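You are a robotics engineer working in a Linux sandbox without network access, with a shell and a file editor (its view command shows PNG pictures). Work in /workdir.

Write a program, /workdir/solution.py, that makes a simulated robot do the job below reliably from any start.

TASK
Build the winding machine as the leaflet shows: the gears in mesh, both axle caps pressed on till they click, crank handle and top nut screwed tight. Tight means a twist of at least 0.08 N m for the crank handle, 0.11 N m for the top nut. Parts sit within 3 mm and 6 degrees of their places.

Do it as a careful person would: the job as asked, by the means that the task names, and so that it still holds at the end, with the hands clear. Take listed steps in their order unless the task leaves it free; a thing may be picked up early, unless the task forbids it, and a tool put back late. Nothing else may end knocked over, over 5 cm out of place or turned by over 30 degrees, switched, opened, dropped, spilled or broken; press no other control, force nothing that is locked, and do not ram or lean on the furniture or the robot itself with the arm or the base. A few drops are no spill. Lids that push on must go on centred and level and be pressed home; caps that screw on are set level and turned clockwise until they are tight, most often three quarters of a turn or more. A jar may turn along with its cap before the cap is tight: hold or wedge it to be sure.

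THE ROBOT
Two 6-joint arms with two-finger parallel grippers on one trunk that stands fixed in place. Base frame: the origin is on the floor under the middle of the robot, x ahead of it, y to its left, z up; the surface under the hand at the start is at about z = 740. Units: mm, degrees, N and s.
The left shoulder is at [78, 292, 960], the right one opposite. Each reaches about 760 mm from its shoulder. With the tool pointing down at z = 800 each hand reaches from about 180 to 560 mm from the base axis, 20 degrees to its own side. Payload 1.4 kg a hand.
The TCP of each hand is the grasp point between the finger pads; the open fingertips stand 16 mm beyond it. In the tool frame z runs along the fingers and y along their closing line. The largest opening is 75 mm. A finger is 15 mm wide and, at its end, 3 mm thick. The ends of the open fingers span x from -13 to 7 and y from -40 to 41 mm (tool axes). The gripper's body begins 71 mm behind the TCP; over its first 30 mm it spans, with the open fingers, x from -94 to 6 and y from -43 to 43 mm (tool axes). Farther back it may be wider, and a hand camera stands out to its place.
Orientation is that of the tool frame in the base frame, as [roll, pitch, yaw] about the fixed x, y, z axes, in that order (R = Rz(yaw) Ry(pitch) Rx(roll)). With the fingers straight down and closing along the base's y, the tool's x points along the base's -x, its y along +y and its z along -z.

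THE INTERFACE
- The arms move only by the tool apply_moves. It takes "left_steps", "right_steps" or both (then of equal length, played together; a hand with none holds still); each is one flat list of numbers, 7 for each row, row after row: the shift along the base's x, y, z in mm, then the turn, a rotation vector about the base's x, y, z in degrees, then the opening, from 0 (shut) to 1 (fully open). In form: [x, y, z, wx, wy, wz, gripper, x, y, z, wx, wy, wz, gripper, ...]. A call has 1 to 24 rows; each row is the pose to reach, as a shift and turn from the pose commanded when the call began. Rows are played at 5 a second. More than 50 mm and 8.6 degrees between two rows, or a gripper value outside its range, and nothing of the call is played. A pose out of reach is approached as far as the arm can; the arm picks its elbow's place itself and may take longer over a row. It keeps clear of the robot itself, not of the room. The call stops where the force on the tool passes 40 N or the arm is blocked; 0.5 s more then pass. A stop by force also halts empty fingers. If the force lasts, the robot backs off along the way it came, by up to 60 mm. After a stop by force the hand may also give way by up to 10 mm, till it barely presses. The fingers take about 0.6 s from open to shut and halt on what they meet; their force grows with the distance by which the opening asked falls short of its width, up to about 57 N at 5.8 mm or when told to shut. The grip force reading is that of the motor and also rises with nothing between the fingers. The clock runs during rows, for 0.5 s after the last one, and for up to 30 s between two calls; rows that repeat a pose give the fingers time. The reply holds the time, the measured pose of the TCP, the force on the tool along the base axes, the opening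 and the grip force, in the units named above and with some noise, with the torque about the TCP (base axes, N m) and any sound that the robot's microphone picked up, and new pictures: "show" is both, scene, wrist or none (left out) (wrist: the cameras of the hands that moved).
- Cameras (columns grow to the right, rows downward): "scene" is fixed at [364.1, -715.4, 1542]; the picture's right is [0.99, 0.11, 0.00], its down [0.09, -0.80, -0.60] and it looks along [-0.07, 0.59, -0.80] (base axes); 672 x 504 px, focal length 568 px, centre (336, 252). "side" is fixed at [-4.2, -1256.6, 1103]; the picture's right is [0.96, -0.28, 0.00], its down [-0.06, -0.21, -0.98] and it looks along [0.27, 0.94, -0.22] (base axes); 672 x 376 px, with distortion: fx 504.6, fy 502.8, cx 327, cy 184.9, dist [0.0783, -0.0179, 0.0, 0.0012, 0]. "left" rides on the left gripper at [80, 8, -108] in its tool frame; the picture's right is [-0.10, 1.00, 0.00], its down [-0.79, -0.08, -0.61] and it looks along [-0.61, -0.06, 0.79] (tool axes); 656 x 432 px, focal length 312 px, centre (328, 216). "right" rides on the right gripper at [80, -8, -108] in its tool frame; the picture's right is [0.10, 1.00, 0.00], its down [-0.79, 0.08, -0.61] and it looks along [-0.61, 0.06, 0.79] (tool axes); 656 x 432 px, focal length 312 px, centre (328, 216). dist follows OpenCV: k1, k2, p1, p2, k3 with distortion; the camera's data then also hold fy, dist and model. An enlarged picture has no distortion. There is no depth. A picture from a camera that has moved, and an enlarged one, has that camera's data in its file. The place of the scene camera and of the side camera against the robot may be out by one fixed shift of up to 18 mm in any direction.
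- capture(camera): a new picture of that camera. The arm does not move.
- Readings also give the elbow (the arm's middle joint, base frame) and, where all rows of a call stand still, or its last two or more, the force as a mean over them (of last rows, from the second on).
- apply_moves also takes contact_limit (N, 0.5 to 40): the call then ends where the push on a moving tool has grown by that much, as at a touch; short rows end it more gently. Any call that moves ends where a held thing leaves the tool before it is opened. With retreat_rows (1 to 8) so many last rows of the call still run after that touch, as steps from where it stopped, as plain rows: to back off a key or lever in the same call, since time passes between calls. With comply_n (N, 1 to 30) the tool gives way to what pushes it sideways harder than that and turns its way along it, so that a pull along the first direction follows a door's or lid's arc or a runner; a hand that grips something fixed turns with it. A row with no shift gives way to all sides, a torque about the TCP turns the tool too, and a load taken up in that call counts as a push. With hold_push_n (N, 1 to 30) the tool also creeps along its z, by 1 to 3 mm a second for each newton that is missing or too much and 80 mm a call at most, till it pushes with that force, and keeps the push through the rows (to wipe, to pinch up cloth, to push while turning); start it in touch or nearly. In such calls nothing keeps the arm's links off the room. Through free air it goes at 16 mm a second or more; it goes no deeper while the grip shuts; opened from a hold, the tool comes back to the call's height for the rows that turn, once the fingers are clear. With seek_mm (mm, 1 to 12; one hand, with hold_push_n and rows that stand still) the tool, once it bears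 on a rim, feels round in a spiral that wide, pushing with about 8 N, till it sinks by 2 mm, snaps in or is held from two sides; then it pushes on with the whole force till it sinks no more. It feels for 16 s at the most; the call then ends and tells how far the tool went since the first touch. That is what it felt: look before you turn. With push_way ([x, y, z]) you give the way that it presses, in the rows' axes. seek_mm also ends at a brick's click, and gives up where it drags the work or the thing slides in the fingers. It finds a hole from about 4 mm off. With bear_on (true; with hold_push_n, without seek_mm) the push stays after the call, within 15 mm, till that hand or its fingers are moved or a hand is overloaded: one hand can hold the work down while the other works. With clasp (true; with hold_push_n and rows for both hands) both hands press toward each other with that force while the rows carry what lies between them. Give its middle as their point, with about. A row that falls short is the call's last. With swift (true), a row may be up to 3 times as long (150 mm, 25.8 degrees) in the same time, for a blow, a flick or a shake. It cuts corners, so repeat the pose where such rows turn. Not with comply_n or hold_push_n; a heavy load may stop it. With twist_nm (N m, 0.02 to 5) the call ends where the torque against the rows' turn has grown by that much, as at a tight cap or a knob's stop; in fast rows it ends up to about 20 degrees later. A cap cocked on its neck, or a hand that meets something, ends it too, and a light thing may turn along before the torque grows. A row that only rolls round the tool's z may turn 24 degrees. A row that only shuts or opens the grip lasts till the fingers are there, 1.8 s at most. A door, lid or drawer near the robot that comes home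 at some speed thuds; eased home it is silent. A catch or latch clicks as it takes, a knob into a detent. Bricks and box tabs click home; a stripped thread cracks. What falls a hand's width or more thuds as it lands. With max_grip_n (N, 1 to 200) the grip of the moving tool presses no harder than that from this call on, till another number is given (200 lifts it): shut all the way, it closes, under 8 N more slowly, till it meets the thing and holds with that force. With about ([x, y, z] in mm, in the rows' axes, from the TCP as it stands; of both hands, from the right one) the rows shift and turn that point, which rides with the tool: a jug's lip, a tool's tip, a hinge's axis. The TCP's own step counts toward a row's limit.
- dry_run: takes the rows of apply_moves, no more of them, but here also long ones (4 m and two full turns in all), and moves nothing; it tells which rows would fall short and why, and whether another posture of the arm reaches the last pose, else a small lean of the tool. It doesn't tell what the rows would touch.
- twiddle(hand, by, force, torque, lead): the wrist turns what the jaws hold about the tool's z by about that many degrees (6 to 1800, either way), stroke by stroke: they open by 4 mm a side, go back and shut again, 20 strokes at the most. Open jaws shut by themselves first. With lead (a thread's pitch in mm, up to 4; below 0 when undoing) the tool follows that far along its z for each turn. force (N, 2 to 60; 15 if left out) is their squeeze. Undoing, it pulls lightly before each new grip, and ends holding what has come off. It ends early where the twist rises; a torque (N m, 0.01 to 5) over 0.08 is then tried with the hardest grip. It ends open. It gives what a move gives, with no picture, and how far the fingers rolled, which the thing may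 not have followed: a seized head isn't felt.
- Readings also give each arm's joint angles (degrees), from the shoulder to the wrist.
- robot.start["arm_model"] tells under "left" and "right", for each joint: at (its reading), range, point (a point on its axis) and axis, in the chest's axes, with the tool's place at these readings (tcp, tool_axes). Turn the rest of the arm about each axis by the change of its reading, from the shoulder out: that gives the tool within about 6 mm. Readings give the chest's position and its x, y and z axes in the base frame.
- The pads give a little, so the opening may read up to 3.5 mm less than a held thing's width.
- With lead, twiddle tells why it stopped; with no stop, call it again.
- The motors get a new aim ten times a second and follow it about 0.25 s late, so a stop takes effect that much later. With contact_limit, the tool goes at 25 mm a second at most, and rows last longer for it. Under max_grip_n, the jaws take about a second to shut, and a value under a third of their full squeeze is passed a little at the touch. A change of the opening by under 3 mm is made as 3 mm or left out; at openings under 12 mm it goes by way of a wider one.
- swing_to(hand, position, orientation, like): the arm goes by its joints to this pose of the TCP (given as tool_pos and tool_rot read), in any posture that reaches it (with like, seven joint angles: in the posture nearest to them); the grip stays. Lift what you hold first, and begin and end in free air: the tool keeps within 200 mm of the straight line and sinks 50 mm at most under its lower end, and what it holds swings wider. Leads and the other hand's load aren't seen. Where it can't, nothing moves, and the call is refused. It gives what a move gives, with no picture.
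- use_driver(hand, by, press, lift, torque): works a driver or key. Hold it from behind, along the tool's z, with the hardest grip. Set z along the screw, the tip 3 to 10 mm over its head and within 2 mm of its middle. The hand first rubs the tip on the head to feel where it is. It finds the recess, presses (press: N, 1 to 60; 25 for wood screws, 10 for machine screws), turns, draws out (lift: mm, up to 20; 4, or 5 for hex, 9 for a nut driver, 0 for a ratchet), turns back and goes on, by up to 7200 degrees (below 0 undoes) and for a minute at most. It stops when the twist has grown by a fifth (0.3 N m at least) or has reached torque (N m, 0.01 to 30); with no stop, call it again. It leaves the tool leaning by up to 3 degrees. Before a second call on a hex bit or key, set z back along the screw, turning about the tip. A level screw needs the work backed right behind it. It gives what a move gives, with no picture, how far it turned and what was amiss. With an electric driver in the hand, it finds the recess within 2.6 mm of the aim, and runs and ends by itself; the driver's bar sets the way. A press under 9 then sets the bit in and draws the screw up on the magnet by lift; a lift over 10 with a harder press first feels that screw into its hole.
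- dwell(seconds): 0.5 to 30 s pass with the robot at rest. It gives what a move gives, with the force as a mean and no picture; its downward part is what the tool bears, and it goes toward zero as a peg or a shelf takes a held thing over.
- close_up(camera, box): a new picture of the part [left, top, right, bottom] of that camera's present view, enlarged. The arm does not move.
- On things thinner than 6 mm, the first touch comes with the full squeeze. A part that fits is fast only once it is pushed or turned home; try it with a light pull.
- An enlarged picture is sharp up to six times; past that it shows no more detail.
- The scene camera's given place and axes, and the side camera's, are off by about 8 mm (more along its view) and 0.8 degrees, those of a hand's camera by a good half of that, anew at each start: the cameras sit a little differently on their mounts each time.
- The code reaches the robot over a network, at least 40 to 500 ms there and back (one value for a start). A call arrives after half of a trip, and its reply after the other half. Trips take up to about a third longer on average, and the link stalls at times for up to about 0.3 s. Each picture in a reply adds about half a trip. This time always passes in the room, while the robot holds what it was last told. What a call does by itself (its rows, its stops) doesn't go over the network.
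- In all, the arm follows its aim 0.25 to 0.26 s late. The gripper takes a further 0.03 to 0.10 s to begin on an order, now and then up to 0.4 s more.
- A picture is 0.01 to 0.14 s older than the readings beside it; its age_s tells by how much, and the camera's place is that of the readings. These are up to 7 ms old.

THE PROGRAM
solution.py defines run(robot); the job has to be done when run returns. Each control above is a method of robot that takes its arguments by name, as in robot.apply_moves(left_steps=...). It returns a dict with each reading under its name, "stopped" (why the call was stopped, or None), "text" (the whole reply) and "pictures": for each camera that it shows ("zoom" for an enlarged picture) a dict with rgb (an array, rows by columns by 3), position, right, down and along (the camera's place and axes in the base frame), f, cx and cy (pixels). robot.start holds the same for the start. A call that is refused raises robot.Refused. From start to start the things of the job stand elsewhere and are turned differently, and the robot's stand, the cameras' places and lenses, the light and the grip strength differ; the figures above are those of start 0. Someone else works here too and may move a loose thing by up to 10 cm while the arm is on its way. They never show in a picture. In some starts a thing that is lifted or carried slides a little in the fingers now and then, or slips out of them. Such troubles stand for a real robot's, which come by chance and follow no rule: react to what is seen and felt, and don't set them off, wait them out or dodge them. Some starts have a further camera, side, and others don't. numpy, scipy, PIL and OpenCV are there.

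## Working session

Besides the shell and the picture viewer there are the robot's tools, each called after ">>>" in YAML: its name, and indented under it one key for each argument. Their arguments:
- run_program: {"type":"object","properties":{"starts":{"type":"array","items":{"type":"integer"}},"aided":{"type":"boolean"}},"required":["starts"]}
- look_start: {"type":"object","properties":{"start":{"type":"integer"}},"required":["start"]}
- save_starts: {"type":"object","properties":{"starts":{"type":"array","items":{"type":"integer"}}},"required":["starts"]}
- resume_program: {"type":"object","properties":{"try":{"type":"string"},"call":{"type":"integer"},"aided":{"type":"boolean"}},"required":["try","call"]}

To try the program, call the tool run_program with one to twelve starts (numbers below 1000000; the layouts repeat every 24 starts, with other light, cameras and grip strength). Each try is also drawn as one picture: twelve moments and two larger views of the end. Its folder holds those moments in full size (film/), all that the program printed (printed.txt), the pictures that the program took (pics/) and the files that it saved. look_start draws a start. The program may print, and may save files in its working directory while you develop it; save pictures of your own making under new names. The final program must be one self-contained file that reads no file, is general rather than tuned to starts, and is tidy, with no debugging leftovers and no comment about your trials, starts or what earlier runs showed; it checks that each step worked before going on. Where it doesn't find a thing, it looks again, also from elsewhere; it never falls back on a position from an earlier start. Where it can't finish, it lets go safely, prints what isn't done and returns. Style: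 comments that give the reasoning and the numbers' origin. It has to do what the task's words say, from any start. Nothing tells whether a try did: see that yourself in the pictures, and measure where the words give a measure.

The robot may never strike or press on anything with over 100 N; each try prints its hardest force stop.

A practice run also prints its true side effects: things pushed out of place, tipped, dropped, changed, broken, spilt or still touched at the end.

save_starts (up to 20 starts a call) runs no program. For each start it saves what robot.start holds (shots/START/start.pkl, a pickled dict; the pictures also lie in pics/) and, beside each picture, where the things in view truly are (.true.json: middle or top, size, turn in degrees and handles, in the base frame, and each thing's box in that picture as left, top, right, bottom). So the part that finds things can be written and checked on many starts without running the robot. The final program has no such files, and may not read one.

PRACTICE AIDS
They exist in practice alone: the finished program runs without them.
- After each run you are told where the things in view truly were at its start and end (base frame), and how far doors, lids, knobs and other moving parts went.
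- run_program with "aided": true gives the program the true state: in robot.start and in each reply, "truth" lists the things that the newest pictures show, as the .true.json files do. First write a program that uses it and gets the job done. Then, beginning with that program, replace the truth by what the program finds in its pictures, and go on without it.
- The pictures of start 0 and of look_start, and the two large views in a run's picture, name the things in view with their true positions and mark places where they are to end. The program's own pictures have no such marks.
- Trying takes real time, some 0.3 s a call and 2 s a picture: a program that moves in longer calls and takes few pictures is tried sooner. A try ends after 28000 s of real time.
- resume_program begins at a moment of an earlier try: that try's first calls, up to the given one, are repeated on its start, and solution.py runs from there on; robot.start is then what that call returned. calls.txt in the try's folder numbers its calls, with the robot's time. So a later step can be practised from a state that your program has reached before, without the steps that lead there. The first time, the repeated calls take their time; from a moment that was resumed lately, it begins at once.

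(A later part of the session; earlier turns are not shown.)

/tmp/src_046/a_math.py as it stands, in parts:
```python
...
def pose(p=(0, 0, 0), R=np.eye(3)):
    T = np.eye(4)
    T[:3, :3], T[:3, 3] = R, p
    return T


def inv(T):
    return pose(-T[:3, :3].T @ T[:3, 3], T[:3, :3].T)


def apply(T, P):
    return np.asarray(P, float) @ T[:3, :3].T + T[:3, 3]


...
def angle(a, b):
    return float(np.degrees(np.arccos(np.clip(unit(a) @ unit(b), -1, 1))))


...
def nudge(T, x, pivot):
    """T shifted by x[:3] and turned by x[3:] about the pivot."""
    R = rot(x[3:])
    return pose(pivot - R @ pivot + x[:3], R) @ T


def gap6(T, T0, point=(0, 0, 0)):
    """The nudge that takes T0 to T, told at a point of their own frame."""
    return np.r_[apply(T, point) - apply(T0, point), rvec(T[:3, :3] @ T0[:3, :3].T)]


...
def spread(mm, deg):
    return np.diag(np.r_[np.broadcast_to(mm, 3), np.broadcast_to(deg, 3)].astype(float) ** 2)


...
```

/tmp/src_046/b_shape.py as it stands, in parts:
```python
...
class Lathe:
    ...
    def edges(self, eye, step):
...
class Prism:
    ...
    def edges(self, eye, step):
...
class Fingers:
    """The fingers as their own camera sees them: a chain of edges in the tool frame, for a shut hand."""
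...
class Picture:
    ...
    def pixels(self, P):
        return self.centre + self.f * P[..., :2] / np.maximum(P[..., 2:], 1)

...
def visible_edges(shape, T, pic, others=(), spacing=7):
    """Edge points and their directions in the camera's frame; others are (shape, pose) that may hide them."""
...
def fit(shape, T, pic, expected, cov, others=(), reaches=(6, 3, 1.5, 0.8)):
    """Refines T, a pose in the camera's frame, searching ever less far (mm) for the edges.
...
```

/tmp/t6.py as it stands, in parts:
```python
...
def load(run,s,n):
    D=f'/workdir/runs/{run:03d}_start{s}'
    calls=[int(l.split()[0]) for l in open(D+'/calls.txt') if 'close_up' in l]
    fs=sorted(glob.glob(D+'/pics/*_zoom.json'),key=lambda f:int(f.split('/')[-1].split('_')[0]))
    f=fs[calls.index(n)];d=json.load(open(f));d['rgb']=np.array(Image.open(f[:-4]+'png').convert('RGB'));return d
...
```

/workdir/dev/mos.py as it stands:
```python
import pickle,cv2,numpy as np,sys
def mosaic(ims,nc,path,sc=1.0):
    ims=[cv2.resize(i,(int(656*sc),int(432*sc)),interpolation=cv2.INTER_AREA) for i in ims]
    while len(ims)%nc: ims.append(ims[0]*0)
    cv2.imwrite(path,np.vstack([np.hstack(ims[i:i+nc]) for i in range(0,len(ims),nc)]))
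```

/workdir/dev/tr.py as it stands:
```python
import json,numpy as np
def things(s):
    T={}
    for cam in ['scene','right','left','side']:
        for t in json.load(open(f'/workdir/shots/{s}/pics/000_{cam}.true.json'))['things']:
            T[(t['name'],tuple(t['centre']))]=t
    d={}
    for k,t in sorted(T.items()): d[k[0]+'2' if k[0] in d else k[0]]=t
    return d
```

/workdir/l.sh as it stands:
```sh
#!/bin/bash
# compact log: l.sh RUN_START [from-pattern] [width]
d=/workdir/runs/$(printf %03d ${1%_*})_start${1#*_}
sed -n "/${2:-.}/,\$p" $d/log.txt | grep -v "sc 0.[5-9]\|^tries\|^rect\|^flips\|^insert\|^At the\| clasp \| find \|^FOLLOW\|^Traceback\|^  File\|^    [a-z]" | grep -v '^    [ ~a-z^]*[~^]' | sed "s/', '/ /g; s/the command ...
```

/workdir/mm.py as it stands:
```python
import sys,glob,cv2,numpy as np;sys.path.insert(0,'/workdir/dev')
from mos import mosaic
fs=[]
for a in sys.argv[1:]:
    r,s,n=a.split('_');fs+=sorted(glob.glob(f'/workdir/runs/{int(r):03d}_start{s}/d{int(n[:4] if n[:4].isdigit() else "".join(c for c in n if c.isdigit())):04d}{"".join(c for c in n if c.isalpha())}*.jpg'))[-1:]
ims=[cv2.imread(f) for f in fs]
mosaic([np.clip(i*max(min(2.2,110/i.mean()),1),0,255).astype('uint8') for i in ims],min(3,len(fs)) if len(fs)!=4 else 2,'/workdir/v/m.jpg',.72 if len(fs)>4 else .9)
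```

```bash
cd /workdir && grep CMP runs/046_start19/log.txt | cut -c1-200; sed -n '/===== spindle/,/===== idler/p' runs/046_start19/log.txt | grep -v "^tries\|^flips" | cut -c1-210 | sed -n 8,70p; python3 - <<'E'
import sys;sys.path.insert(0,'/workdir/dev')
from tr import things
t=things(19)
for k in ('machine base','gear board','spindle gear'): print(k,t[k]['centre'],t[k]['yaw'])
E
```

```text
CMP base -2,8,-0 t0/0 y-0 | t board -2,-17,-0 t0/0 y0 | t board -3,9,-1 t0/0 y-0 | le gear -0,-18,-0 t0/0 y1 | er gear -1,-18,-1 t0/0 y1 | ge gear -0,-17,0 t0/0 y1 | rst cap 1,-15,-0 t0/0 | ond cap 1,
   80 r dle gear f752 sc 0.75 0.76 d [ 0.   0.  -0.1 -0.1  0.  -0.1] 0.5s
 80 take right spindle gear 17.7 -> 1.00
   83 r dle gear f773 sc 0.74 0.74 d [ 0.  -0.   0.  -0.1 -0.   0. ] 0.5s
   85 l base     f452 sc 0.72 0.72 d [ 1.1 -1.5 -1.1  0.2  0.3 -0.2] 0.8s
 86 bring right 145.0 -> 
   88 r dle gear f774 sc 0.74 0.74 d [ 0.  0. -0. -0. -0. -0.] 0.4s
   89 l base     f612 sc 0.74 d [-0.1 -0.2  0.1  0.   0.1 -0.1] 0.2s
   89 l dle gear f612 sc 0.27 d [0. 0. 0. 0. 0. 0.] FAILED
   90 r base     f865 sc 0.18 0.23 d [0. 0. 0. 0. 0. 0.] FAILED
   92 r dle gear f775 sc 0.75 0.75 d [ 0. -0.  0. -0. -0.  0.] 0.5s
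   93 l base     f639 sc 0.76 d [-0.1 -0.  -0.   0.   0.  -0. ] 0.2s
   93 l dle gear f639 sc 0.24 d [0. 0. 0. 0. 0. 0.] FAILED
   94 r base     f858 sc 0.22 0.33 d [0. 0. 0. 0. 0. 0.] FAILED
   102 r dle gear f770 sc 0.74 0.74 d [-0.   0.   0.  -0.1 -0.1 -0. ] 0.6s
   103 l base     f680 sc 0.80 d [-0.9 -0.9 -0.7  0.1  0.  -0.1] 0.2s
   103 l dle gear f680 sc 0.26 d [0. 0. 0. 0. 0. 0.] FAILED
   104 r base     f836 sc 0.28 0.29 d [0. 0. 0. 0. 0. 0.] FAILED
 104 lower right 121.0 0.0 2.5 0.0 -> 120.16
 104 enter right 127.5 6.5 -> 
   112 r dle gear f770 sc 0.74 0.75 d [ 0.   0.   0.1 -0.1  0.1 -0. ] 0.6s
   113 l base     f704 sc 0.80 d [-0.  -0.   0.1  0.   0.  -0. ] 0.2s
   113 l dle gear f704 sc 0.26 d [0. 0. 0. 0. 0. 0.] FAILED
   114 r base     f835 sc 0.28 0.29 d [0. 0. 0. 0. 0. 0.] FAILED
 114 ease right 118.0 -> 
TROUBLE 117 the right arm fell 31 mm short ['build:120', 'put_spindle:44', 'lower:239', 'line:193', 'follow:164']
FOLLOW 117 the right arm fell 31 mm short from [37.09 35.77 66.45 52.32 94.15  3.7 ] to [37.2  40.49 84.3  29.8  94.31  3.74] at [37.19 39.5  83.54 26.13 94.8   3.83] [37.2, 39.5, 0.0, 83.5, 26.1, 94.8, 3.8] [4
At the spindle gear: the right arm fell 31 mm short.
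   123 r dle gear f775 sc 0.70 0.70 d [0.  0.  0.1 0.  0.  0. ] 0.4s
rect base 0.65943563 [404. -28.] 0.0
   127 l base     f542 sc 0.78 d [ 0.2  1.5  0.  -0.1 -0.  -0.1] 0.5s
   131 r dle gear f776 sc 0.74 0.75 d [-0. -0.  0. -0. -0.  0.] 0.5s
   133 l base     f457 sc 0.74 0.75 d [-0.3 -0.8 -0.9  0.1  0.2 -0.1] 0.7s
 134 bring right 145.0 -> 
   136 r dle gear f777 sc 0.75 0.75 d [-0. -0.  0. -0. -0.  0.] 0.4s
   137 l base     f612 sc 0.74 d [ 0.1  0.   0.1 -0.   0.1 -0. ] 0.2s
   137 l dle gear f612 sc 0.25 d [0. 0. 0. 0. 0. 0.] FAILED
   138 r base     f866 sc 0.22 0.23 d [0. 0. 0. 0. 0. 0.] FAILED
   140 r dle gear f777 sc 0.74 0.74 d [-0.  0. -0. -0. -0. -0.] 0.4s
   141 l base     f646 sc 0.78 d [ 0.  0.  0. -0.  0. -0.] 0.1s
   141 l dle gear f646 sc 0.26 d [0. 0. 0. 0. 0. 0.] FAILED
   142 r base     f858 sc 0.26 0.24 d [0. 0. 0. 0. 0. 0.] FAILED
   149 r dle gear f771 sc 0.75 0.75 d [ 0. -0.  0.  0. -0. -0.] 0.5s
   150 l base     f682 sc 0.81 d [ 0.1  0.   0.1 -0.   0.1 -0. ] 0.2s
   150 l dle gear f682 sc 0.30 d [0. 0. 0. 0. 0. 0.] FAILED
   151 r base     f842 sc 0.29 0.30 d [0. 0. 0. 0. 0. 0.] FAILED
 151 lower right 121.0 0.0 2.5 0.0 -> 117.22
 151 enter right 127.5 6.5 -> 
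   153 r dle gear f771 sc 0.74 0.74 d [-0.  0.  0. -0. -0.  0.] 0.5s
   154 l base     f671 sc 0.81 d [-0.  0. -0. -0.  0. -0.] 0.2s
   154 l dle gear f671 sc 0.30 d [0. 0. 0. 0. 0. 0.] FAILED
   155 r base     f845 sc 0.29 0.30 d [0. 0. 0. 0. 0. 0.] FAILED
   165 r dle gear f771 sc 0.74 0.74 d [ 0. -0. -0.  0.  0. -0.] 0.5s
   166 l base     f687 sc 0.82 d [ 0.1 -0.  -0.1  0.   0.  -0. ] 0.2s
   166 l dle gear f687 sc 0.28 d [0. 0. 0. 0. 0. 0.] FAILED
   167 r base     f843 sc 0.27 0.29 d [0. 0. 0. 0. 0. 0.] FAILED
 167 ease right 118.0 -> 
TROUBLE 170 the right arm fell 32 mm short ['build:120', 'put_spindle:44', 'lower:239', 'line:193', 'follow:164']
FOLLOW 170 the right arm fell 32 mm short from [37.   36.07 65.51 53.39 94.35  4.15] to [37.1  40.83 83.67 30.52 94.55  4.15] at [37.1  40.35 83.14 25.44 95.2   4.29] [37.1, 40.4, 0.0, 83.1, 25.4, 95.2, 4.3] [4
At the spindle gear: the right arm fell 32 mm short.
   176 r dle gear f776 sc 0.24 0.30 d [0. 0. 0. 0. 0. 0.] FAILED
   177 r dle gear f776 sc 0.24 0.42 d [0. 0. 0. 0. 0. 0.] FAILED
rect base 0.5914227 [ 380. -152.] 148.0
rect base 0.69440055 [ 384. -152.] 148.0
machine base [405.0, -28.0, 816.0] -178.0
gear board [408.0, -384.0, 749.0] -88.0
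spindle gear [295.0, -357.0, 780.0] 7.0
```

```bash
cd /workdir && sed -n '1,/===== spindle/p' runs/046_start19/log.txt | grep -v "^tries" | cut -c1-150 | head -32; grep -h CMP runs/04[0-6]_start*/log.txt | cut -d'|' -f1-3 | tr -d '\n' | sed 's/CMP/\n/g; s/ t0\/0//g; s/t board//g'
```

```text
   3 l fingers  f312 sc 0.90 d [-3.2 -0.9  3.4 -0.   0.1  0. ] 0.1s
   6 r fingers  f312 sc 0.91 d [ 0.6  2.9  7.1 -0.1 -0.2 -0.1] 0.1s
rect base 0.7887908 [392. -64.] 0.0
flips [(0.28, 0.06), (0.76, 0.8)]
   10 r base     f568 sc 0.80 d [  1.3 -12.5  15.    5.5  -0.6  -1. ] 1.0s
   12 r base     f534 sc 0.80 d [ 0.   4.9  0.5 -0.3  0.  -0.1] 0.2s
   14 r base     f522 sc 0.82 d [ 2.3 -0.2  0.1 -0.1  0.2 -0.2] 0.2s
   16 r base     f554 sc 0.78 d [ 2.9  1.1  1.  -0.   0.4 -0. ] 0.2s
   18 r base     f538 sc 0.79 d [ 1.6  2.2  0.1 -0.2  0.1 -0.1] 0.2s
rect right board 0.5286334 [ 404. -404.] 92.0
flips [(0.35, 0.74), (0.45, 0.77)]
   21 r ht board f573 sc 0.77 d [ 0.2 -1.2 -0.2  0.   0.   0. ] 0.3s
   23 l base     f479 sc 0.17 0.14 0.20 d [0. 0. 0. 0. 0. 0.] FAILED
rect base 0.8277919 [400. -12.] 0.0
flips [(0.44, 0.37), (0.72, 0.76)]
   26 l base     f560 sc 0.75 d [-0.7 -6.7  8.6  3.2  0.2  0.4] 1.1s
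   28 l base     f528 sc 0.75 d [0.2 1.4 0.1 0.5 0.1 0.1] 0.3s
   30 l base     f569 sc 0.76 d [-2.  -0.8  0.3  0.2 -0.2 -0.2] 0.2s
   32 l base     f543 sc 0.75 0.75 d [ 1.3  0.4 -0.3  0.1  0.2 -0.1] 1.0s
rect left board 0.7538893 [392. 212.] 92.0
flips [(0.35, 0.66), (0.61, 0.67)]
   35 l ft board f522 sc 0.67 d [ 0.1 -3.4  1.1  0.6  0.2  0.3] 0.3s
   37 l rn guide f1430 sc 0.87 d [ 0.5 -0.4  1.8 -0.1 -0.   0.3] 0.3s
   40 l top nut  f1868 sc 0.74 d [ 0.4 -2.   1.3  0.9  1.5  1.4] 0.2s
   41 l ing core f1868 sc 0.64 d [ 0.9  1.8 -2.9 -6.1 -0.3 -0.6] 0.4s
   44 l rn plate f1269 sc 0.72 d [-0.1 -1.1  1.2 -0.1 -2.1  1.6] 0.9s
   47 l k handle f1870 sc 0.53 d [-4.9 -1.6 -3.5 10.   8.9  8.9] 0.2s
   54 r irst cap f1870 sc 0.88 d [-0.1 -0.5 -0.1  0.1 -0.2 -0.2] 0.2s
   55 r cond cap f1870 sc 0.87 d [ 0.1  0.4 -0.6 -0.6 -0.6 -0.5] 0.2s
   56 r rge gear f1862 sc 0.80 d [ 0.1  0.1  0.2  0.  -3.6  3.5] 1.5s
insert [0.02 0.02 0.26]
   57 r ler gear f1868 sc 0.83 d [-0.6 -0.7  0.3 -0.1 -2.1  1.9] 0.7s

 base 0,-1,-0 y-0 |  -1,-4,-0 y0 |  3,3,-1 y-1 
 base -3,-6,-0 y-0 |  -5,-12,-0 y0 |  -3,-5,-1 y-1 
 base -0,-0,-0 y0 |  -1,-4,-0 y0 |  -1,0,-1 y1 
 base -3,-1,-0 y-1 |  -5,-1,-0 y0 |  2,2,-1 y-1 
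 base -1,-3,-0 y1 |  -0,-4,-0 y0 |  -3,2,-1 y1 
 base 0,-1,-0 y-0 |  -1,-3,-0 y0 |  2,1,-1 y-0 
 base 2,-1,-0 y-0 |  -2,-4,-0 y-0 |  3,3,-1 y-1 
 base -3,-6,-0 y-1 |  -6,-15,0 y-0 |  -2,-4,-1 y-1 
 base -2,-2,-0 y0 |  -2,-4,-0 y-0 |  -3,2,-1 y0 
 base -0,3,-0 y0 |  0,1,-0 y0 |  -0,6,-1 y-0 
 base -1,1,-0 y-1 |  -3,-4,-0 y-0 |  -3,2,-1 y0 
 base 0,-1,-0 y0 |  -0,-4,-0 y0 |  -0,0,-1 y0 
 base -1,-3,-0 y1 |  -1,-5,-0 y0 |  -1,3,-1 y1 
 base 0,-1,-0 y-0 |  3,-6,-0 y0 |  -0,-2,-1 y0 
 base 1,-1,-0 y-0 |  1,-4,-0 y0 |  2,1,-1 y-0 
 base 3,1,-0 y0 |  6,-1,-0 y1 |  0,5,-1 y0 
 base 1,-4,-0 y0 |  3,-5,-0 y-1 |  1,-2,-1 y-1 
 base 1,-2,-0 y-0 |  0,-4,-0 y1 |  0,1,-1 y-0 
 base -0,-2,-0 y-0 |  -2,-5,-0 y-0 |  2,3,-1 y-1 
 base -10,-13,-0 y-1 |  -12,-18,-0 y180 |  -9,-11,-1 y179 
 base -5,-1,-0 y0 |  -4,-1,-0 y0 |  -6,4,-1 y-180 
 base 2,4,-0 y-0 |  2,4,-0 y0 |  0,5,-1 y-0 
 base 1,1,-0 y-0 |  -2,-2,-0 y0 |  -2,0,-1 y0 
 base 1,-0,-0 y0 |  1,-4,-0 y1 |  -1,-0,-1 y1 
 base 0,-9,-0 y0 |  -1,-11,-0 y0 |  1,-4,-1 y-180 
 base -1,-6,-0 y-0 |  -1,-9,-0 y0 |  -2,-7,-1 y-180 
 base -1,-4,-0 y-1 |  -3,-7,0 y-0 |  2,-0,-1 y179 
 base 4,-1,-0 y0 |  7,-3,-0 y0 |  4,3,-1 y0 
 base -3,-6,-0 y-0 |  -4,-6,-0 y-1 |  -2,-4,-1 y179 
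 base -1,-6,-0 y-1 |  -3,-8,-0 y0 |  0,-2,-1 y-0 
 base -9,-13,-0 y-1 |  -12,-17,-0 y180 |  -9,-10,-1 y-1 
 base -5,-1,-0 y0 |  -4,0,-0 y0 |  -6,5,-1 y-180 
 base 1,1,-0 y-0 |  -3,-2,-0 y0 |  -2,2,-1 y0 
 base 1,-3,-0 y0 |  1,-6,-0 y0 |  2,1,-1 y-0 
 base 1,3,-0 y1 |  0,3,-0 y-0 |  -2,7,-1 y0 
 base -0,3,-0 y1 |  -0,-1,-0 y0 |  -0,5,-1 y0 
 base -4,-2,-0 y-1 |  -3,-4,0 y-0 |  -0,2,-1 y179 
 base 2,7,-0 y-0 |  -0,5,-0 y-1 |  3,7,-1 y179 
 base -9,6,-0 y-1 |  6,4,-0 y1 |  -6,9,-1 y179 
 base -2,8,-0 y-0 |  -2,-17,-0 y0 |  -3,9,-1 y-0 
 base 0,-5,-0 y-0 |  -0,-9,-0 y-0 |  1,-7,-1 y180 
 base -2,-7,-0 y-0 |  -4,-7,-0 y-1 |  1,-3,-1 y179 
```

```bash
cd /workdir && python3 - <<'E'
import glob,re
for f in sorted(glob.glob('runs/04[3-6]_start*/log.txt')):
    L=[l.split() for l in open(f)]
    rows=[(int(l[0]),l[1],' '.join(l[2:l.index('sc')-1]),'FAILED' in l) for l in L if len(l)>5 and l[0].isdigit() and 'sc' in l and l[1] in 'lr']
    out=[]
    for i,(n,h,name,bad) in enumerate(rows):
        if name=='base' and bad:
            prev=[r for r in rows[max(0,i-4):i] if r[0]==n-1 and r[1]!=h and r[2]!='base']
            if prev: out.append(f"{n}{'!' if prev[-1][3] else ''}")
    first=[r for r in rows if r[1]=='l' and r[2]=='base'][:1]
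    print(f[5:16],'first-left-failed' if first and first[0][3] else '',' '.join(out)[:200])
E
```

```text
043_start1/  
044_start0/  
045_start0/  
046_start1/  441 446
046_start10  633 1107 1356
046_start12  100 106
046_start13  525 547 551 561 572 576 580
046_start14  
046_start15  588 593 662 884 889 900 908
046_start16  547
046_start17  
046_start18 first-left-failed 99
046_start19 first-left-failed 90! 94! 104! 114! 138! 142! 151! 155! 167! 210 214 220 238 250 959 965 969 981 985 996 1022 1026 1038 1042 1052 1056 1068 1072 1084
046_start5/  514 519
046_start8/  419 424 496 501
```

```bash
cd /workdir && sed -n '/===== idler/,$p' runs/046_start17/log.txt | grep -v "^tries\|^flips" | cut -c1-250 | head -24; grep FOLLOW runs/046_start17/log.txt | head -2; python3 - <<'E'
import cv2,glob
fs=sorted(glob.glob('runs/046_start17/film/*'))
import sys;sys.path.insert(0,'dev')
from mos import mosaic
mosaic([cv2.imread(f) for f in (fs[6],fs[9],fs[-1])]+[cv2.imread(f) for f in sorted(glob.glob('runs/046_start17/d01[5-8]*.jpg'))[-3:]],3,'v/m.jpg',.72)
E
```

```text
===== idler gear
   130 r ler gear f1503 sc 0.88 d [ 2.1  2.4  1.2 -0.5  0.4  0. ] 0.7s
 130 find idler gear -> 
   135 r ler gear f1137 sc 0.05 0.09 d [0. 0. 0. 0. 0. 0.] FAILED
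TROUBLE 135 the idler gear is not where it was ['build:120', 'obtain:226', 'take:95', 'see:75', '__init__:15']
At the idler gear: the idler gear is not where it was.
rect base 0.7370114 [328. -72.] 0.0
   147 r base     f519 sc 0.82 d [-0.1  0.4 -0.7 -0.2  0.   0. ] 0.8s
TROUBLE 155 there is no clear way for the right arm ['find:305', 'overview:151', '<genexpr>:151', 'view:58', 'go:28', 'find_way:168']
   165 r ler gear f1857 sc 0.66 d [ 1.9 -2.4 -0.7  0.5 -2.   1.4] 0.7s
 165 find idler gear -> 
   ## 167 right hand out of reach, approached as far as the arm can: row 15 (row 15: the arm would meet the robot's body; short by 7.0 mm and 1.0 degrees)
   168 r ler gear f1124 sc 0.77 0.77 d [ 2.6  2.4  0.7 -0.2  0.4 -0.1] 1.3s
   171 r ler gear f1141 sc 0.72 0.73 d [-0.5  0.6 -0.4  0.   0.   0. ] 1.2s
   173 r ler gear f1052 sc 0.78 0.78 d [ 0.4 -0.5 -0.1  0.1  0.1  0.1] 1.1s
 181 clasp right idler gear 24.0 -> 
   ## 183 right hand out of reach, approached as far as the arm can: row 3 (row 3: the arm would meet the robot's body; short by 3.0 mm and 0.0 degrees)
   184 r ler gear f1028 sc 0.54 0.53 d [-0.1  0.8  0.1  0.1 -0.5  0.1] 0.6s
 184 take right idler gear 24.0 -> 1.00
spots [2.7] [322.69  46.43 771.35]
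TROUBLE 184 there is no clear way for the right arm ['build:120', 'obtain:234', 'set_down:204', 'go:28', 'find_way:168']
At the idler gear: there is no clear way for the right arm.
   ## 189 right hand out of reach, approached as far as the arm can: row 2 (row 2: the arm would meet the robot's body; short by 3.0 mm and 0.0 degrees)
TROUBLE 190 the right arm fell 29 mm short ['recover:60', 'free_hands:52', 'lift_off:34', 'rise:199', 'line:193', 'follow:164']
FOLLOW 190 the right arm fell 29 mm short from [ 11.8   39.84 127.92  50.67  77.69  10.4 ] to [ 11.8   33.57 128.12  56.72  77.69  10.4 ] at [ 11.95  39.38 128.03  51.08  77.69  10.41] [12.0, 39.4, 0.0, 128.0, 51.1, 77.7, 10.4] [ 174.52 -230.11  787.1 ] [-0.5, 0.1, -0.7]
FOLLOW 196 the right arm fell 30 mm short from [ 11.89  39.38 128.02  51.08  77.69  10.39] to [ 11.89  33.13 128.16  57.17  77.69  10.39] at [ 11.88  39.29 128.09  51.08  77.7   10.39] [11.9, 39.3, 0.0, 128.1, 51.1, 77.7, 10.4] [ 174.48 -230.3   787.32] [0.2, 1.0, -0.5]
```

View /workdir/v/m.jpg

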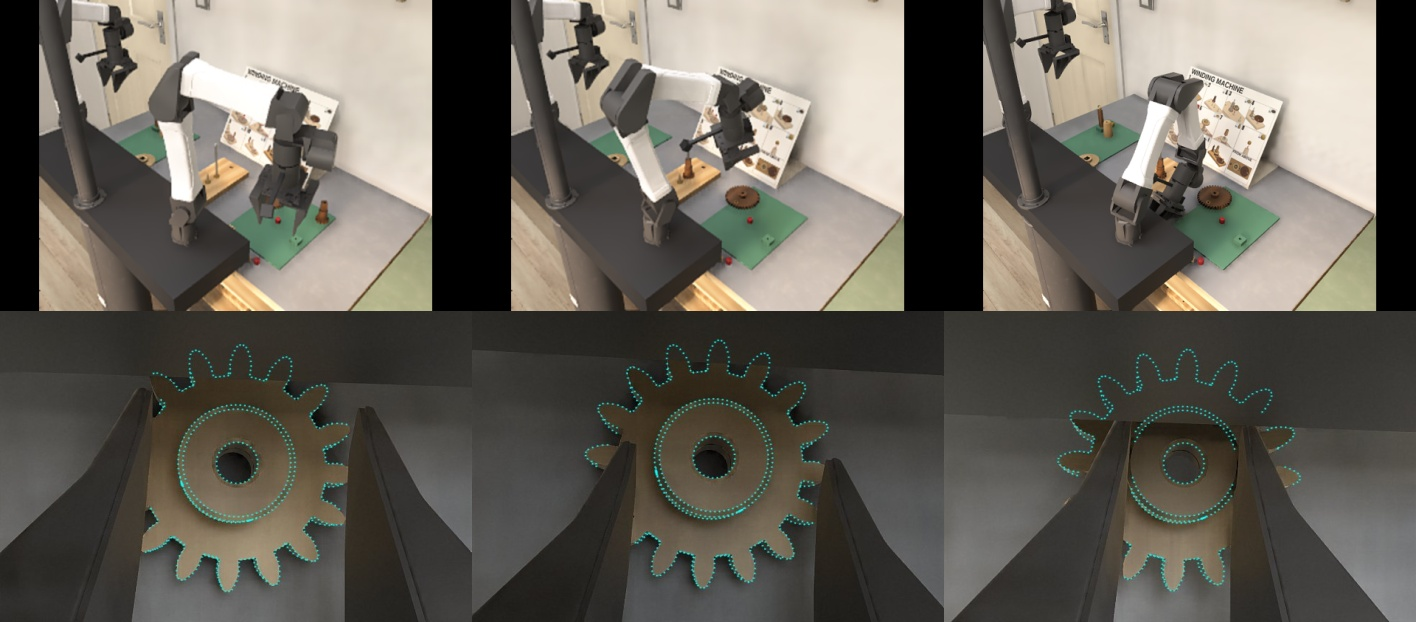

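```bash
cd /workdir && cat > /tmp/rel.py <<'E'
import sys,pickle,cv2,numpy as np
sys.path.insert(0,'/workdir/dev');sys.path.insert(0,'/workdir/src')
from l_run import *
np.set_printoptions(precision=1,suppress=True,linewidth=190)
run,start=sys.argv[1].split('_');part=sys.argv[2];a,b=map(int,sys.argv[3:5]);at=eval(sys.argv[5])
L=pickle.load(open(f'/workdir/runs/{int(run):03d}_start{start}/log.pkl','rb'))
L=[l for l in L if a<=l['n']<=b]
for i,l in enumerate(L):
    if i+1<len(L) and L[i+1]['n']-l['n']<=1 and len(sys.argv)<7: continue
    S=l['all']['base']@pose(at) if part!='crank handle' else pose(apply(l['all']['large gear'],[CRANK,0,10]),l['all']['base'][:3,:3])
    T=inv(S)@l['all'][part]
    print(l['n'],l['hand'][0],l['name'][-5:],f"{l['score']:.2f}",T[:3,3],T[:2,2]*57.3,'lean',round(angle(l['cam'][:3,:3]@l['tool'][:3,2],-UP)))
E
for s in 10 12 15; do grep "beside" runs/046_start$s/log.txt | grep TROUBLE | cut -c1-90; done; ./l.sh 46_12 "===== first cap" 130 | sed '/===== second/,$d' | head -30
```

```text
TROUBLE 322 the first cap has gone down beside its place ['build:120', 'put_cap:148', 'eas
TROUBLE 347 the first cap has gone down beside its place ['build:120', 'put_cap:148', 'eas
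TROUBLE 400 the first cap has gone down beside its place ['build:120', 'put_cap:148', 'eas
TROUBLE 316 the first cap has gone down beside its place ['build:120', 'put_cap:148', 'eas
===== first cap
 301 take right first cap 18.0 -> 1.00
 308 bring right 35.0 -> 
   311 l irst cap f1013 sc 0.19 d [0. 0. 0. 0. 0. 0.] FAILED
   315 l irst cap f1117 sc 0.09 d [0. 0. 0. 0. 0. 0.] FAILED
   327 l irst cap f1114 sc 0.35 d [0. 0. 0. 0. 0. 0.] FAILED
   331 l irst cap f1056 sc 0.07 d [0. 0. 0. 0. 0. 0.] FAILED
   341 l irst cap f1111 sc 0.40 d [0. 0. 0. 0. 0. 0.] FAILED
   346 l irst cap f1172 sc 0.34 d [0. 0. 0. 0. 0. 0.] FAILED
TROUBLE 347 the first cap has gone down beside its place ['build:120 put_cap:148 ease:218 sunk:188']
 365 bring right 35.0 -> 
   368 l irst cap f1015 sc 0.18 d [0. 0. 0. 0. 0. 0.] FAILED
   372 l irst cap f1061 sc 0.08 d [0. 0. 0. 0. 0. 0.] FAILED
   384 l irst cap f1116 sc 0.36 d [0. 0. 0. 0. 0. 0.] FAILED
   388 l irst cap f1114 sc 0.38 d [0. 0. 0. 0. 0. 0.] FAILED
   394 l irst cap f1113 sc 0.39 d [0. 0. 0. 0. 0. 0.] FAILED
   399 l irst cap f1176 sc 0.35 d [0. 0. 0. 0. 0. 0.] FAILED
TROUBLE 400 the first cap has gone down beside its place ['build:120 put_cap:148 ease:218 sunk:188']
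spots [22.3 22.1 21.7 21.7 22.6 21.9 21.8 21.6  inf 24.8 25.6 24.8] [ 334.23 -109.99  759.65]
 421 set_down right -> 
   438 r irst cap f1868 sc 0.10 0.57 d [-7.3  4.5 -2.4 -0.2 -0.2  0.4] 0.3s
 438 take right first cap 18.0 -> 0.00
   455 r irst cap f1870 sc 0.10 0.56 d [-6.4  3.7 -2.3 -0.2 -0.2  0.4] 0.3s
 455 take right first cap 18.0 -> 0.00
 494 take right first cap 18.0 -> 1.00
 502 bring right 35.0 -> 
   ## 537 heard: snap
   ## stop 537 stopped in row 4 (right hand): it sank and bears again, or is held from two sides; 
 541 ease right 8.5 -> 
 547 leave right 35.0 -> -0.26
```

```bash
cd /workdir && python3 /tmp/rel.py 46_12 "first cap" 308 545 "[IDLER_X,0,DECK+33.5]" | awk '$1<402||$1>500'; echo; python3 /tmp/rel.py 46_10 "first cap" 280 380 "[IDLER_X,0,DECK+33.5]"; echo;  python3 /tmp/rel.py 46_15 "first cap" 270 380 "[IDLER_X,0,DECK+33.5]"; python3 mm.py 46_12_0325cap 46_12_0327cap 46_12_0328base 46_12_0339cap 46_12_0341cap 46_12_0346cap
```

```text
312 r base 0.89 [-2.1 -1.1 15. ] [0.5 0.3] lean 31
316 r base 0.85 [-0.6 -0.5  3.7] [0.3 0.1] lean 30
328 r base 0.87 [-0.5 -0.3  0.6] [0.  0.1] lean 30
332 r base 0.84 [-1.6 -0.7  4.9] [0.4 0.2] lean 31
342 r base 0.87 [-1.3 -0.1  0.7] [0.1 0. ] lean 30
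347 r base 0.84 [-12.5  -3.9  -8.2] [6.8 2.6] lean 38
353 r t cap 0.77 [-13.7  -3.8  26.3] [7.5 2.9] lean 39
357 l base 0.80 [382.6 359.8 157.4] [-27.7   9.3] lean 20
360 r t cap 0.80 [ -1.4  -0.9 121.5] [0.9 0.5] lean 32
362 l base 0.72 [ -1.   -0.7 121.5] [0.9 0.5] lean 50
369 r base 0.87 [ 0.4  0.7 10.9] [0.1 0. ] lean 31
373 r base 0.84 [-1.7 -0.2  4. ] [0.5 0.2] lean 31
385 r base 0.88 [ 0.6  0.1 -0. ] [-0.2  0. ] lean 31
389 r base 0.86 [-0.8 -0.4  2.8] [0.2 0.1] lean 31
395 r base 0.87 [-0.9 -0.5  0.7] [0.1 0.2] lean 31
400 r base 0.80 [-11.4  -4.3  -8.3] [6.1 2.4] lean 38
506 r base 0.87 [-1.1  1.3 13.8] [0.2 0.1] lean 50
510 r base 0.85 [-1.1  1.4  1.8] [0.2 0.1] lean 50
520 r base 0.86 [ 0.7  0.1 -1.4] [-0.2  0.9] lean 51
524 r base 0.86 [-0.1 -0.8  1.1] [ 0.2 -0.1] lean 50
536 r base 0.84 [ 0.   0.7 -1.5] [-0.1 -1.1] lean 49
541 r base 0.83 [ 0.2  0.1 -9.2] [0.3 2.2] lean 53
545 l base 0.80 [ 0.3 -0.1 -9.5] [0.3 2.3] lean 50

285 r base 0.78 [-0.2 -0.   9.6] [-0.3 -0. ] lean 45
289 r base 0.75 [-1.6 -0.7  3.4] [0.4 0.2] lean 45
301 r base 0.75 [-2.9 -0.6  0.5] [0.3 0.2] lean 45
305 r base 0.72 [-2.2 -0.3  2.6] [0.1 0.1] lean 46
317 r base 0.75 [-3.8 -1.7  0.5] [0.4 0.4] lean 46
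322 r base 0.66 [-16.6  -6.5 -21.1] [2.7 0.9] lean 49
328 r t cap 0.70 [-16.   -6.5   8.6] [2.6 1. ] lean 49

272 r t cap 0.66 [ -0.2  -1.8 113.3] [0.2 0.6] lean 50
274 l base 0.66 [ -0.2  -1.7 113.3] [0.2 0.5] lean 49
279 r base 0.79 [1.  0.1 6.3] [-0.1  0.5] lean 50
283 r base 0.81 [4.3 1.9 5.8] [-1.  -0.1] lean 50
295 r base 0.64 [ 0.6  3.6 -0.9] [-0.  -0.4] lean 50
299 r base 0.70 [0.  2.6 0.7] [-0.3  0.2] lean 50
311 r base 0.72 [ 1.1  1.5 -0.6] [-0.3  0.6] lean 49
316 r base 0.72 [ 4.4 12.3 -9.5] [-1.8 -2.8] lean 53
323 r t cap 0.63 [ 2.7  8.1 23.4] [-1.8 -2.7] lean 53
328 l base 0.74 [-209.8 -395.2  163.1] [44.8  0.8] lean 20
332 r t cap 0.67 [  0.5  -0.8 113.7] [-0.   0.5] lean 51
334 l base 0.66 [  0.5  -1.2 113.7] [-0.   0.5] lean 50
339 r base 0.77 [ 2.5  2.3 10.1] [-0.5  0. ] lean 51
343 r base 0.77 [2.7 3.  1.9] [-0.8 -0.1] lean 51
353 r base 0.73 [ 0.8  0.9 -1. ] [-0.5  0.6] lean 51
357 r base 0.72 [-2.  1.  0.] [-0.   0.4] lean 51
369 r base 0.64 [ 0.8  0.2 -1.9] [-0.7  0.6] lean 51
374 r base 0.67 [ 1.  -0.7 -8.5] [ 0.1 -0.5] lean 52Traceback (most recent call last):
  File "/tmp/rel.py", line 10, in <module>
    S=l['all']['base']@pose(at) if part!='crank handle' else pose(apply(l['all']['large gear'],[CRANK,0,10]),l['all']['base'][:3,:3])
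      ~~~~~~~~^^^^^^^^
KeyError: 'base'
```

View /workdir/v/m.jpg

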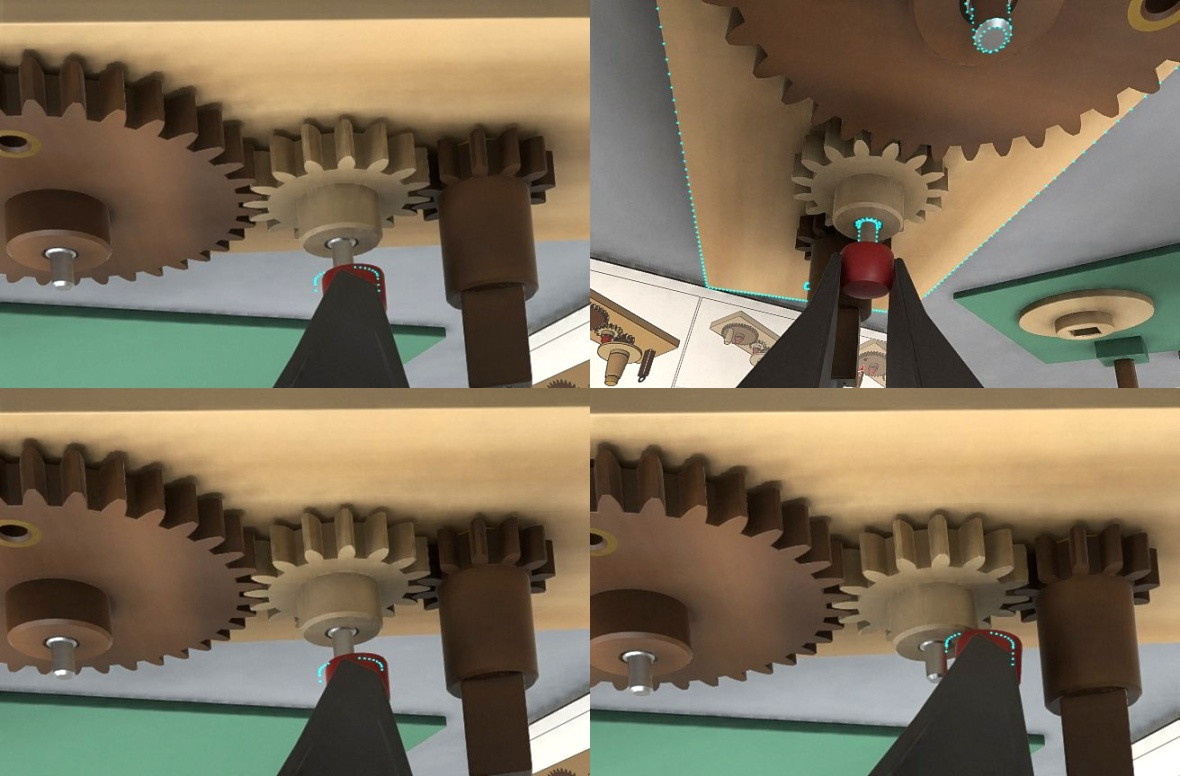

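```bash
cd /workdir && sed -n '/^class Fingers/,/^def fit/p' src/b_shape.py; cat > /tmp/t.py <<'E'
import sys,pickle,cv2,numpy as np,glob
sys.path.insert(0,'/workdir/dev');sys.path.insert(0,'/workdir/src')
from l_run import *
np.set_printoptions(precision=1,suppress=True,linewidth=190)
for st in (12,10,15,1,13,16):
  L=pickle.load(open(f'/workdir/runs/046_start{st}/log.pkl','rb'));k=0
  for i,l in enumerate(L):
    if 'cap' in l['name'] and not l['held'] and i>2 and L[i-2]['held'] and L[i-2]['name']==l['name'] and k<5:
        own=L[i-2];k+=1
        pic=Picture(dict(rgb=cv2.imdecode(l['jpg'],1),f=l['f'],cx=l['c'][0],cy=l['c'][1]))
        F=Fingers();F.gap=own['gap'];hid=[(F,inv(l['cam'])@own['cam']@own['tool'])]
        fs=[fit(CAP,nudge(l['T0'],np.r_[dx,dy,0,0,0,0],apply(l['T0'],CAP.mid)),pic,l['T0'],spread((3,3,1),2),hid,(2.5,1.5,.8,.5)) for dx in(-3,0,3) for dy in (-2,0,2)]
        f=max(fs,key=lambda f:f[1]*min(f[3],40))
        print(st,l['n'],f"{l['score']:.2f}",'share',round(f[1],2),'n',f[3],gap6(f[0],l['T0'],CAP.mid)[:3],'off closing line',round(90-abs(90-angle(hid[0][1][:3,1],l['T0'][:3,3]))))
E
python3 /tmp/t.py
```

```text
class Fingers:
    """The fingers as their own camera sees them: a chain of edges in the tool frame, for a shut hand."""
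    chain = np.array([(7.18, 17.53, -40), (6.27, 7.28, -13.31), (5.78, 2.73, 14.13), (5.78, 0, 14.13),
                      (1.27, 0, 14.17), (-4.94, 0, 14.04), (-16.07, 0, 1.6), (-46.15, 0, -45)])
    mid, radius, period = np.zeros(3), 60.0, 360

    def __init__(self):
        self.gap = 75.0

    def hides(self, P, eye):
        k, Q = sight_lines(P, eye, np.array([-100, -65, -85]), np.array([10, 65, 18]), np.linspace(0.01, 1, 40) ** 1.5)
        k[k] = (hand_distance(Q, self.gap) < 0.8).any(1)
        return k

    def edges(self, eye, step):
        P, V = [], []
        for side in (1, -1):
            chain = (self.chain + [0, self.gap / 2, 0]) * [1, side, 1]
            for a, b in zip(chain, chain[1:]):
                t = np.linspace(0.12, 0.88, max(2, int(np.linalg.norm(b - a) / step)))[:, None]
                P.append(a + (b - a) * t)
                V.append(unit(b - a) + 0 * t)
        return np.vstack(P), np.vstack(V)


def rect(a, b):
    return [(a / 2, -b / 2), (a / 2, b / 2), (-a / 2, b / 2), (-a / 2, -b / 2)]


# ---------------------------------------------------------------- fitting a shape to a picture's edges

class Picture:
    def __init__(self, data):
        self.rgb, self.f = data["rgb"], data["f"]
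        self.centre = np.array([data["cx"], data["cy"]]) - 0.5
        self.size = np.array(self.rgb.shape[1::-1])
        self.blurred = {}

    def pixels(self, P):
        return self.centre + self.f * P[..., :2] / np.maximum(P[..., 2:], 1)

    def shows(self, P):
        u = self.pixels(P)
        return (P[:, 2] > 30) & np.all((u > 3) & (u < self.size - 4), 1)

    def smooth(self, sigma):
        """Brightness and two colour differences; wood on green differs more in colour than in brightness."""
        if sigma not in self.blurred:
            mix = np.array([[0.33, 0.34, 0.33], [1.5, -1.5, 0], [0.5, 0.5, -1]], np.float32)
            self.blurred[sigma] = cv2.transform(cv2.GaussianBlur(self.rgb.astype(np.float32), (0, 0), sigma), mix)
        return self.blurred[sigma]

    def edges_near(self, u, normal, reach):
        """The three strongest edges across each model edge: offsets in pixels, and contrasts."""
        sigma = 0.7 if reach < 7 else 1.2 if reach < 16 else 2.2
        n = np.ceil(1.5 * reach / sigma) + 1
        d = np.arange(-n, n + 1) * sigma / 1.5
        along, v = np.c_[normal[:, 1], -normal[:, 0]] * sigma * 2, 0
        for k in (-1, 0, 1):
            g = ((u + k * along)[:, None] + d[None, :, None] * normal[:, None]).astype(np.float32)
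            v = v + cv2.remap(self.smooth(sigma), g[..., 0], g[..., 1], cv2.INTER_CUBIC,
                              borderMode=cv2.BORDER_REPLICATE) / 3
        slope = np.linalg.norm(v[:, 2:] - v[:, :-2], axis=2) / (v[..., :1].mean(1) + 15)
        a, b, c = slope[:, :-2], slope[:, 1:-1], slope[:, 2:]
        peak = np.where((b > a) & (b >= c), b, 0)
        offset = d[2:-2] + sigma / 1.5 * np.clip(0.5 * (a - c) / np.minimum(a - 2 * b + c, -1e-6), -0.5, 0.5)
        best = np.argsort(-peak, 1)[:, :3]
        return np.take_along_axis(offset, best, 1), np.take_along_axis(peak, best, 1)


def visible_edges(shape, T, pic, others=(), spacing=7):
    """Edge points and their directions in the camera's frame; others are (shape, pose) that may hide them."""
    depth = max(60, apply(T, shape.mid)[2])
    P, V = shape.edges(inv(T)[:3, 3], max(0.7, spacing * depth / pic.f))
    P, V = apply(T, P), V @ T[:3, :3].T
    k = pic.shows(P)
    for other, where in others:
        back = inv(where)
        k[k] = ~other.hides(apply(back, P[k]), back[:3, 3])
    return P[k], V[k]


def edge_slopes(pic, P, V, pivot):
    """The edges' normals in the picture, and their pixels along these per mm and degree of a nudge."""
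    t = V[:, :2] - P[:, :2] * V[:, 2:] / P[:, 2:]
    normal = np.c_[-t[:, 1], t[:, 0]] / (np.linalg.norm(t, axis=1)[:, None] + 1e-9)
    g = pic.f / P[:, 2:] * np.c_[normal, -(normal * P[:, :2]).sum(1) / P[:, 2]]
    return normal, np.c_[g, np.radians(np.cross(P - pivot, g))]


def fit(shape, T, pic, expected, cov, others=(), reaches=(6, 3, 1.5, 0.8)):
12 311 0.19 share 0.86 n 20 [ 2.2 -1.   0.1] off closing line 17
12 315 0.09 share 0.82 n 18 [ 2.3 -0.8  0.1] off closing line 19
12 327 0.35 share 0.86 n 17 [ 1.9 -0.6  0.1] off closing line 20
12 331 0.07 share 0.88 n 19 [ 1.8 -1.3  0.2] off closing line 19
12 341 0.40 share 0.87 n 21 [ 1.7 -1.2  0.2] off closing line 20
10 284 0.12 share 0.86 n 29 [ 3.6 -1.7  0.1] off closing line 18
10 288 0.12 share 0.88 n 30 [ 4.  -1.3  0.1] off closing line 19
10 300 0.15 share 0.84 n 30 [ 4.  -1.5 -0. ] off closing line 19
10 304 0.18 share 0.86 n 29 [ 4.6 -0.6  0. ] off closing line 19
10 316 0.22 share 0.82 n 30 [ 4.3 -1.7 -0. ] off closing line 19
15 278 0.26 share 0.73 n 33 [-0.4 -2.2 -0.1] off closing line 81
15 282 0.17 share 0.75 n 33 [ 0.7 -1.8 -0.1] off closing line 81
15 294 0.53 share 0.7 n 35 [ 0.9 -1.9 -0.2] off closing line 81
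15 298 0.55 share 0.69 n 32 [ 0.1 -0.6 -0.3] off closing line 82
15 310 0.59 share 0.73 n 31 [ 0.3 -0.2 -0.3] off closing line 82
16 264 0.47 share 0.7 n 32 [ 0.6 -1.3 -0.2] off closing line 34
16 268 0.46 share 0.75 n 30 [ 0.3 -0.   0. ] off closing line 35
16 280 0.41 share 0.79 n 27 [0.3 0.2 0.2] off closing line 35
16 284 0.48 share 0.69 n 29 [ 0.1 -0.1 -0.1] off closing line 35
16 292 0.44 share 0.76 n 28 [-0.8  0.1  0. ] off closing line 35
```

```bash
cd /workdir && cat > /tmp/t.py <<'E'
import sys,pickle,cv2,numpy as np,glob
sys.path.insert(0,'/workdir/dev');sys.path.insert(0,'/workdir/src')
from l_run import *
from mos import mosaic
ims=[]
for st,ns in ((12,(315,341)),(10,(288,316)),(15,(282,)),(16,(268,))):
  L=pickle.load(open(f'/workdir/runs/046_start{st}/log.pkl','rb'));k=0
  for i,l in enumerate(L):
    if 'cap' in l['name'] and not l['held'] and l['n'] in ns:
        own=L[i-2]
        pic=Picture(dict(rgb=cv2.imdecode(l['jpg'],1),f=l['f'],cx=l['c'][0],cy=l['c'][1]))
        F=Fingers();F.gap=own['gap'];H=inv(l['cam'])@own['cam']@own['tool']
        c=pic.pixels(apply(l['T0'],CAP.mid));S=4;o=c-[82,54]
        im=cv2.warpAffine(pic.rgb[...,::-1].copy(),np.array([[S,0,-S*o[0]],[0,S,-S*o[1]]]),(656,432),flags=cv2.INTER_CUBIC)
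        im=np.clip(im*1.5,0,255).astype('uint8')
        for P,col in ((apply(H,F.edges(0,1.5)[0]),(0,255,255)),(visible_edges(CAP,l['T0'],pic,[],3)[0],(255,255,0))):
            for u in pic.pixels(P): cv2.circle(im,tuple(np.rint((u-o)*S).astype(int)),1,col,-1)
        ims.append(im)
mosaic(ims,3,'v/m.jpg',.72)
E
python3 /tmp/t.py
```

```text
(no output)
```

View /workdir/v/m.jpg

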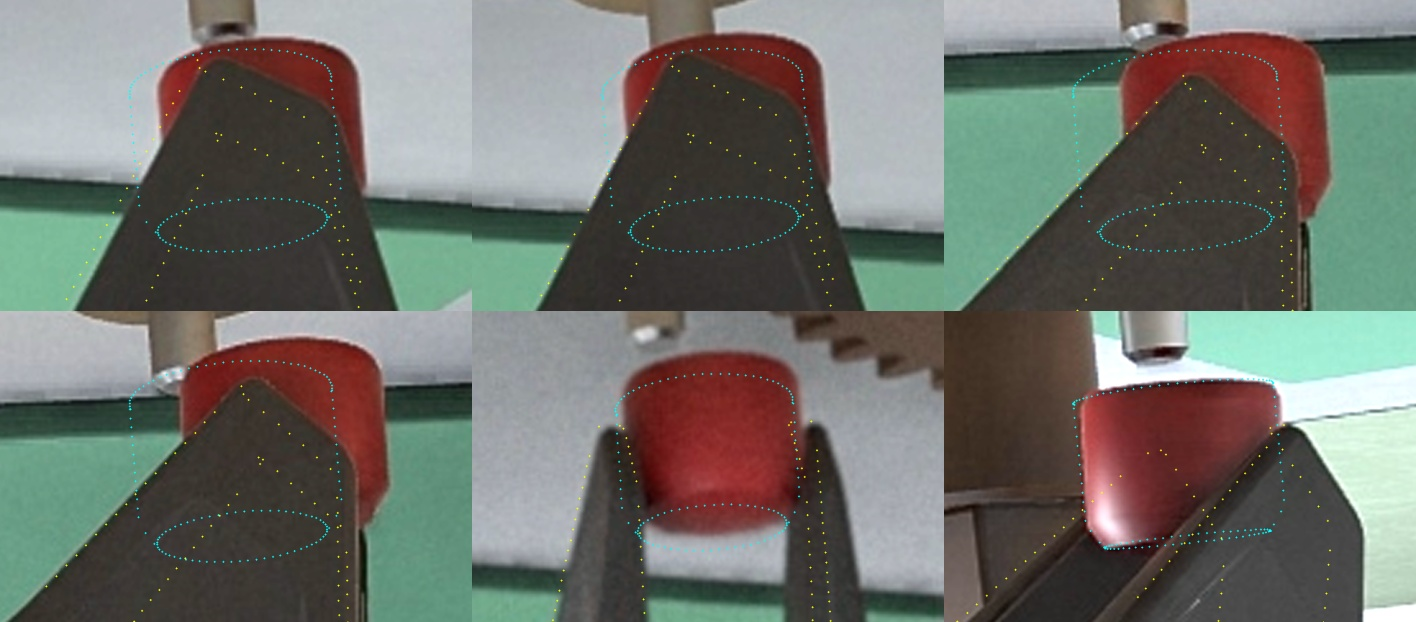

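```bash
cd /workdir && cat > /tmp/t.py <<'E'
import sys,pickle,cv2,numpy as np,glob
sys.path.insert(0,'/workdir/dev');sys.path.insert(0,'/workdir/src')
from l_run import *
from mos import mosaic
ims=[]
for st in (10,12,15):
  L=pickle.load(open(f'/workdir/runs/046_start{st}/log.pkl','rb'));k=0
  for i,l in enumerate(L):
    if l['name']=='first cap' and l['held'] and k==0:
        k=1
        for l in (L[i-1],l):
            pic=Picture(dict(rgb=cv2.imdecode(l['jpg'],1),f=l['f'],cx=l['c'][0],cy=l['c'][1]))
            im=np.clip(pic.rgb[...,::-1]*1.6,0,255).astype('uint8').copy()
            for u in pic.pixels(visible_edges(CAP,l['T'],pic,[],6)[0]): cv2.circle(im,tuple(np.rint(u).astype(int)),1,(255,255,0),-1)
            ims.append(im);print(l['n'],l['f'],l['T'][:3,3],angle(l['T'][:3,2],-l['T'][:3,3]))
mosaic([ims[i] for i in (0,2,4,1,3,5)],3,'v/m.jpg',.72)
E
python3 /tmp/t.py; sed -n '/^class Lathe/,/^class Prism/p' src/b_shape.py
```

```text
269 1868.3 [ -1.45297048 -24.92620603 140.64004197] 73.39523251491268
274 1869.5 [ -1.49794044 -20.25805359 139.31549127] 74.23698179494393
292 1823.3 [  0.27821528 -21.44411872 142.78526506] 60.090716397834626
301 1773.4 [ -0.53847962 -15.43949803 143.43628841] 61.91916871334384
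259 1869.5 [  2.25369644 -27.2202818  151.84923836] 77.61956285121133
269 1868.3 [  0.74456336 -24.62110398 146.54861689] 78.26237130067
class Lathe:
    """A round solid, or a hole, from its (radius, height) profile; smooth lists rings without a crease."""

    def __init__(self, profile, at=(0, 0), hole=False, smooth=()):
        self.r, self.z = np.array(profile, float).T
        self.z = self.z + 1e-6 * np.arange(len(self.z))
        self.at, self.hole, self.smooth = np.array([*at, 0.0]), hole, smooth

    def inside(self, P, m):
        r, z = np.hypot(P[..., 0] - self.at[0], P[..., 1] - self.at[1]), P[..., 2]
        pick = np.minimum if m > 0 else np.maximum
        wall = pick(np.interp(z - m, self.z, self.r), np.interp(z + m, self.z, self.r))
        return (r < wall - m) & (z > self.z[0] + m) & (z < self.z[-1] - m)

    def edges(self, eye, step):
        for i, (r, z) in enumerate(zip(self.r, self.z)):
            if i not in self.smooth:
                a = np.linspace(0, 2 * np.pi, int(np.clip(2 * np.pi * r / step, 16, 120)), endpoint=False)
                yield np.c_[r * np.cos(a), r * np.sin(a), z + 0 * a] + self.at, np.c_[-np.sin(a), np.cos(a), 0 * a]
        e = eye - self.at
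        for r, z, dr, h in zip(self.r, self.z, np.diff(self.r), np.diff(self.z)):
            if h < max(1.4, 0.8 * step) or self.hole:
                continue
            # The outline of a cone is where the eye lies in its tangent plane.
            c = (r + dr / h * (e[2] - z)) / (np.hypot(e[0], e[1]) + 1e-6)
            if abs(c) < 0.97:
                n = int(np.clip(h / step, 1, 40))
                for a in np.arctan2(e[1], e[0]) + np.arccos(c) * np.array([1, -1]):
                    out = np.array([np.cos(a), np.sin(a), 0])
                    line = out * dr + UP * h
                    yield (self.at + out * r + UP * z + (np.arange(n)[:, None] + 0.5) / n * line,
                           np.tile(unit(line), (n, 1)))


class Prism:
```

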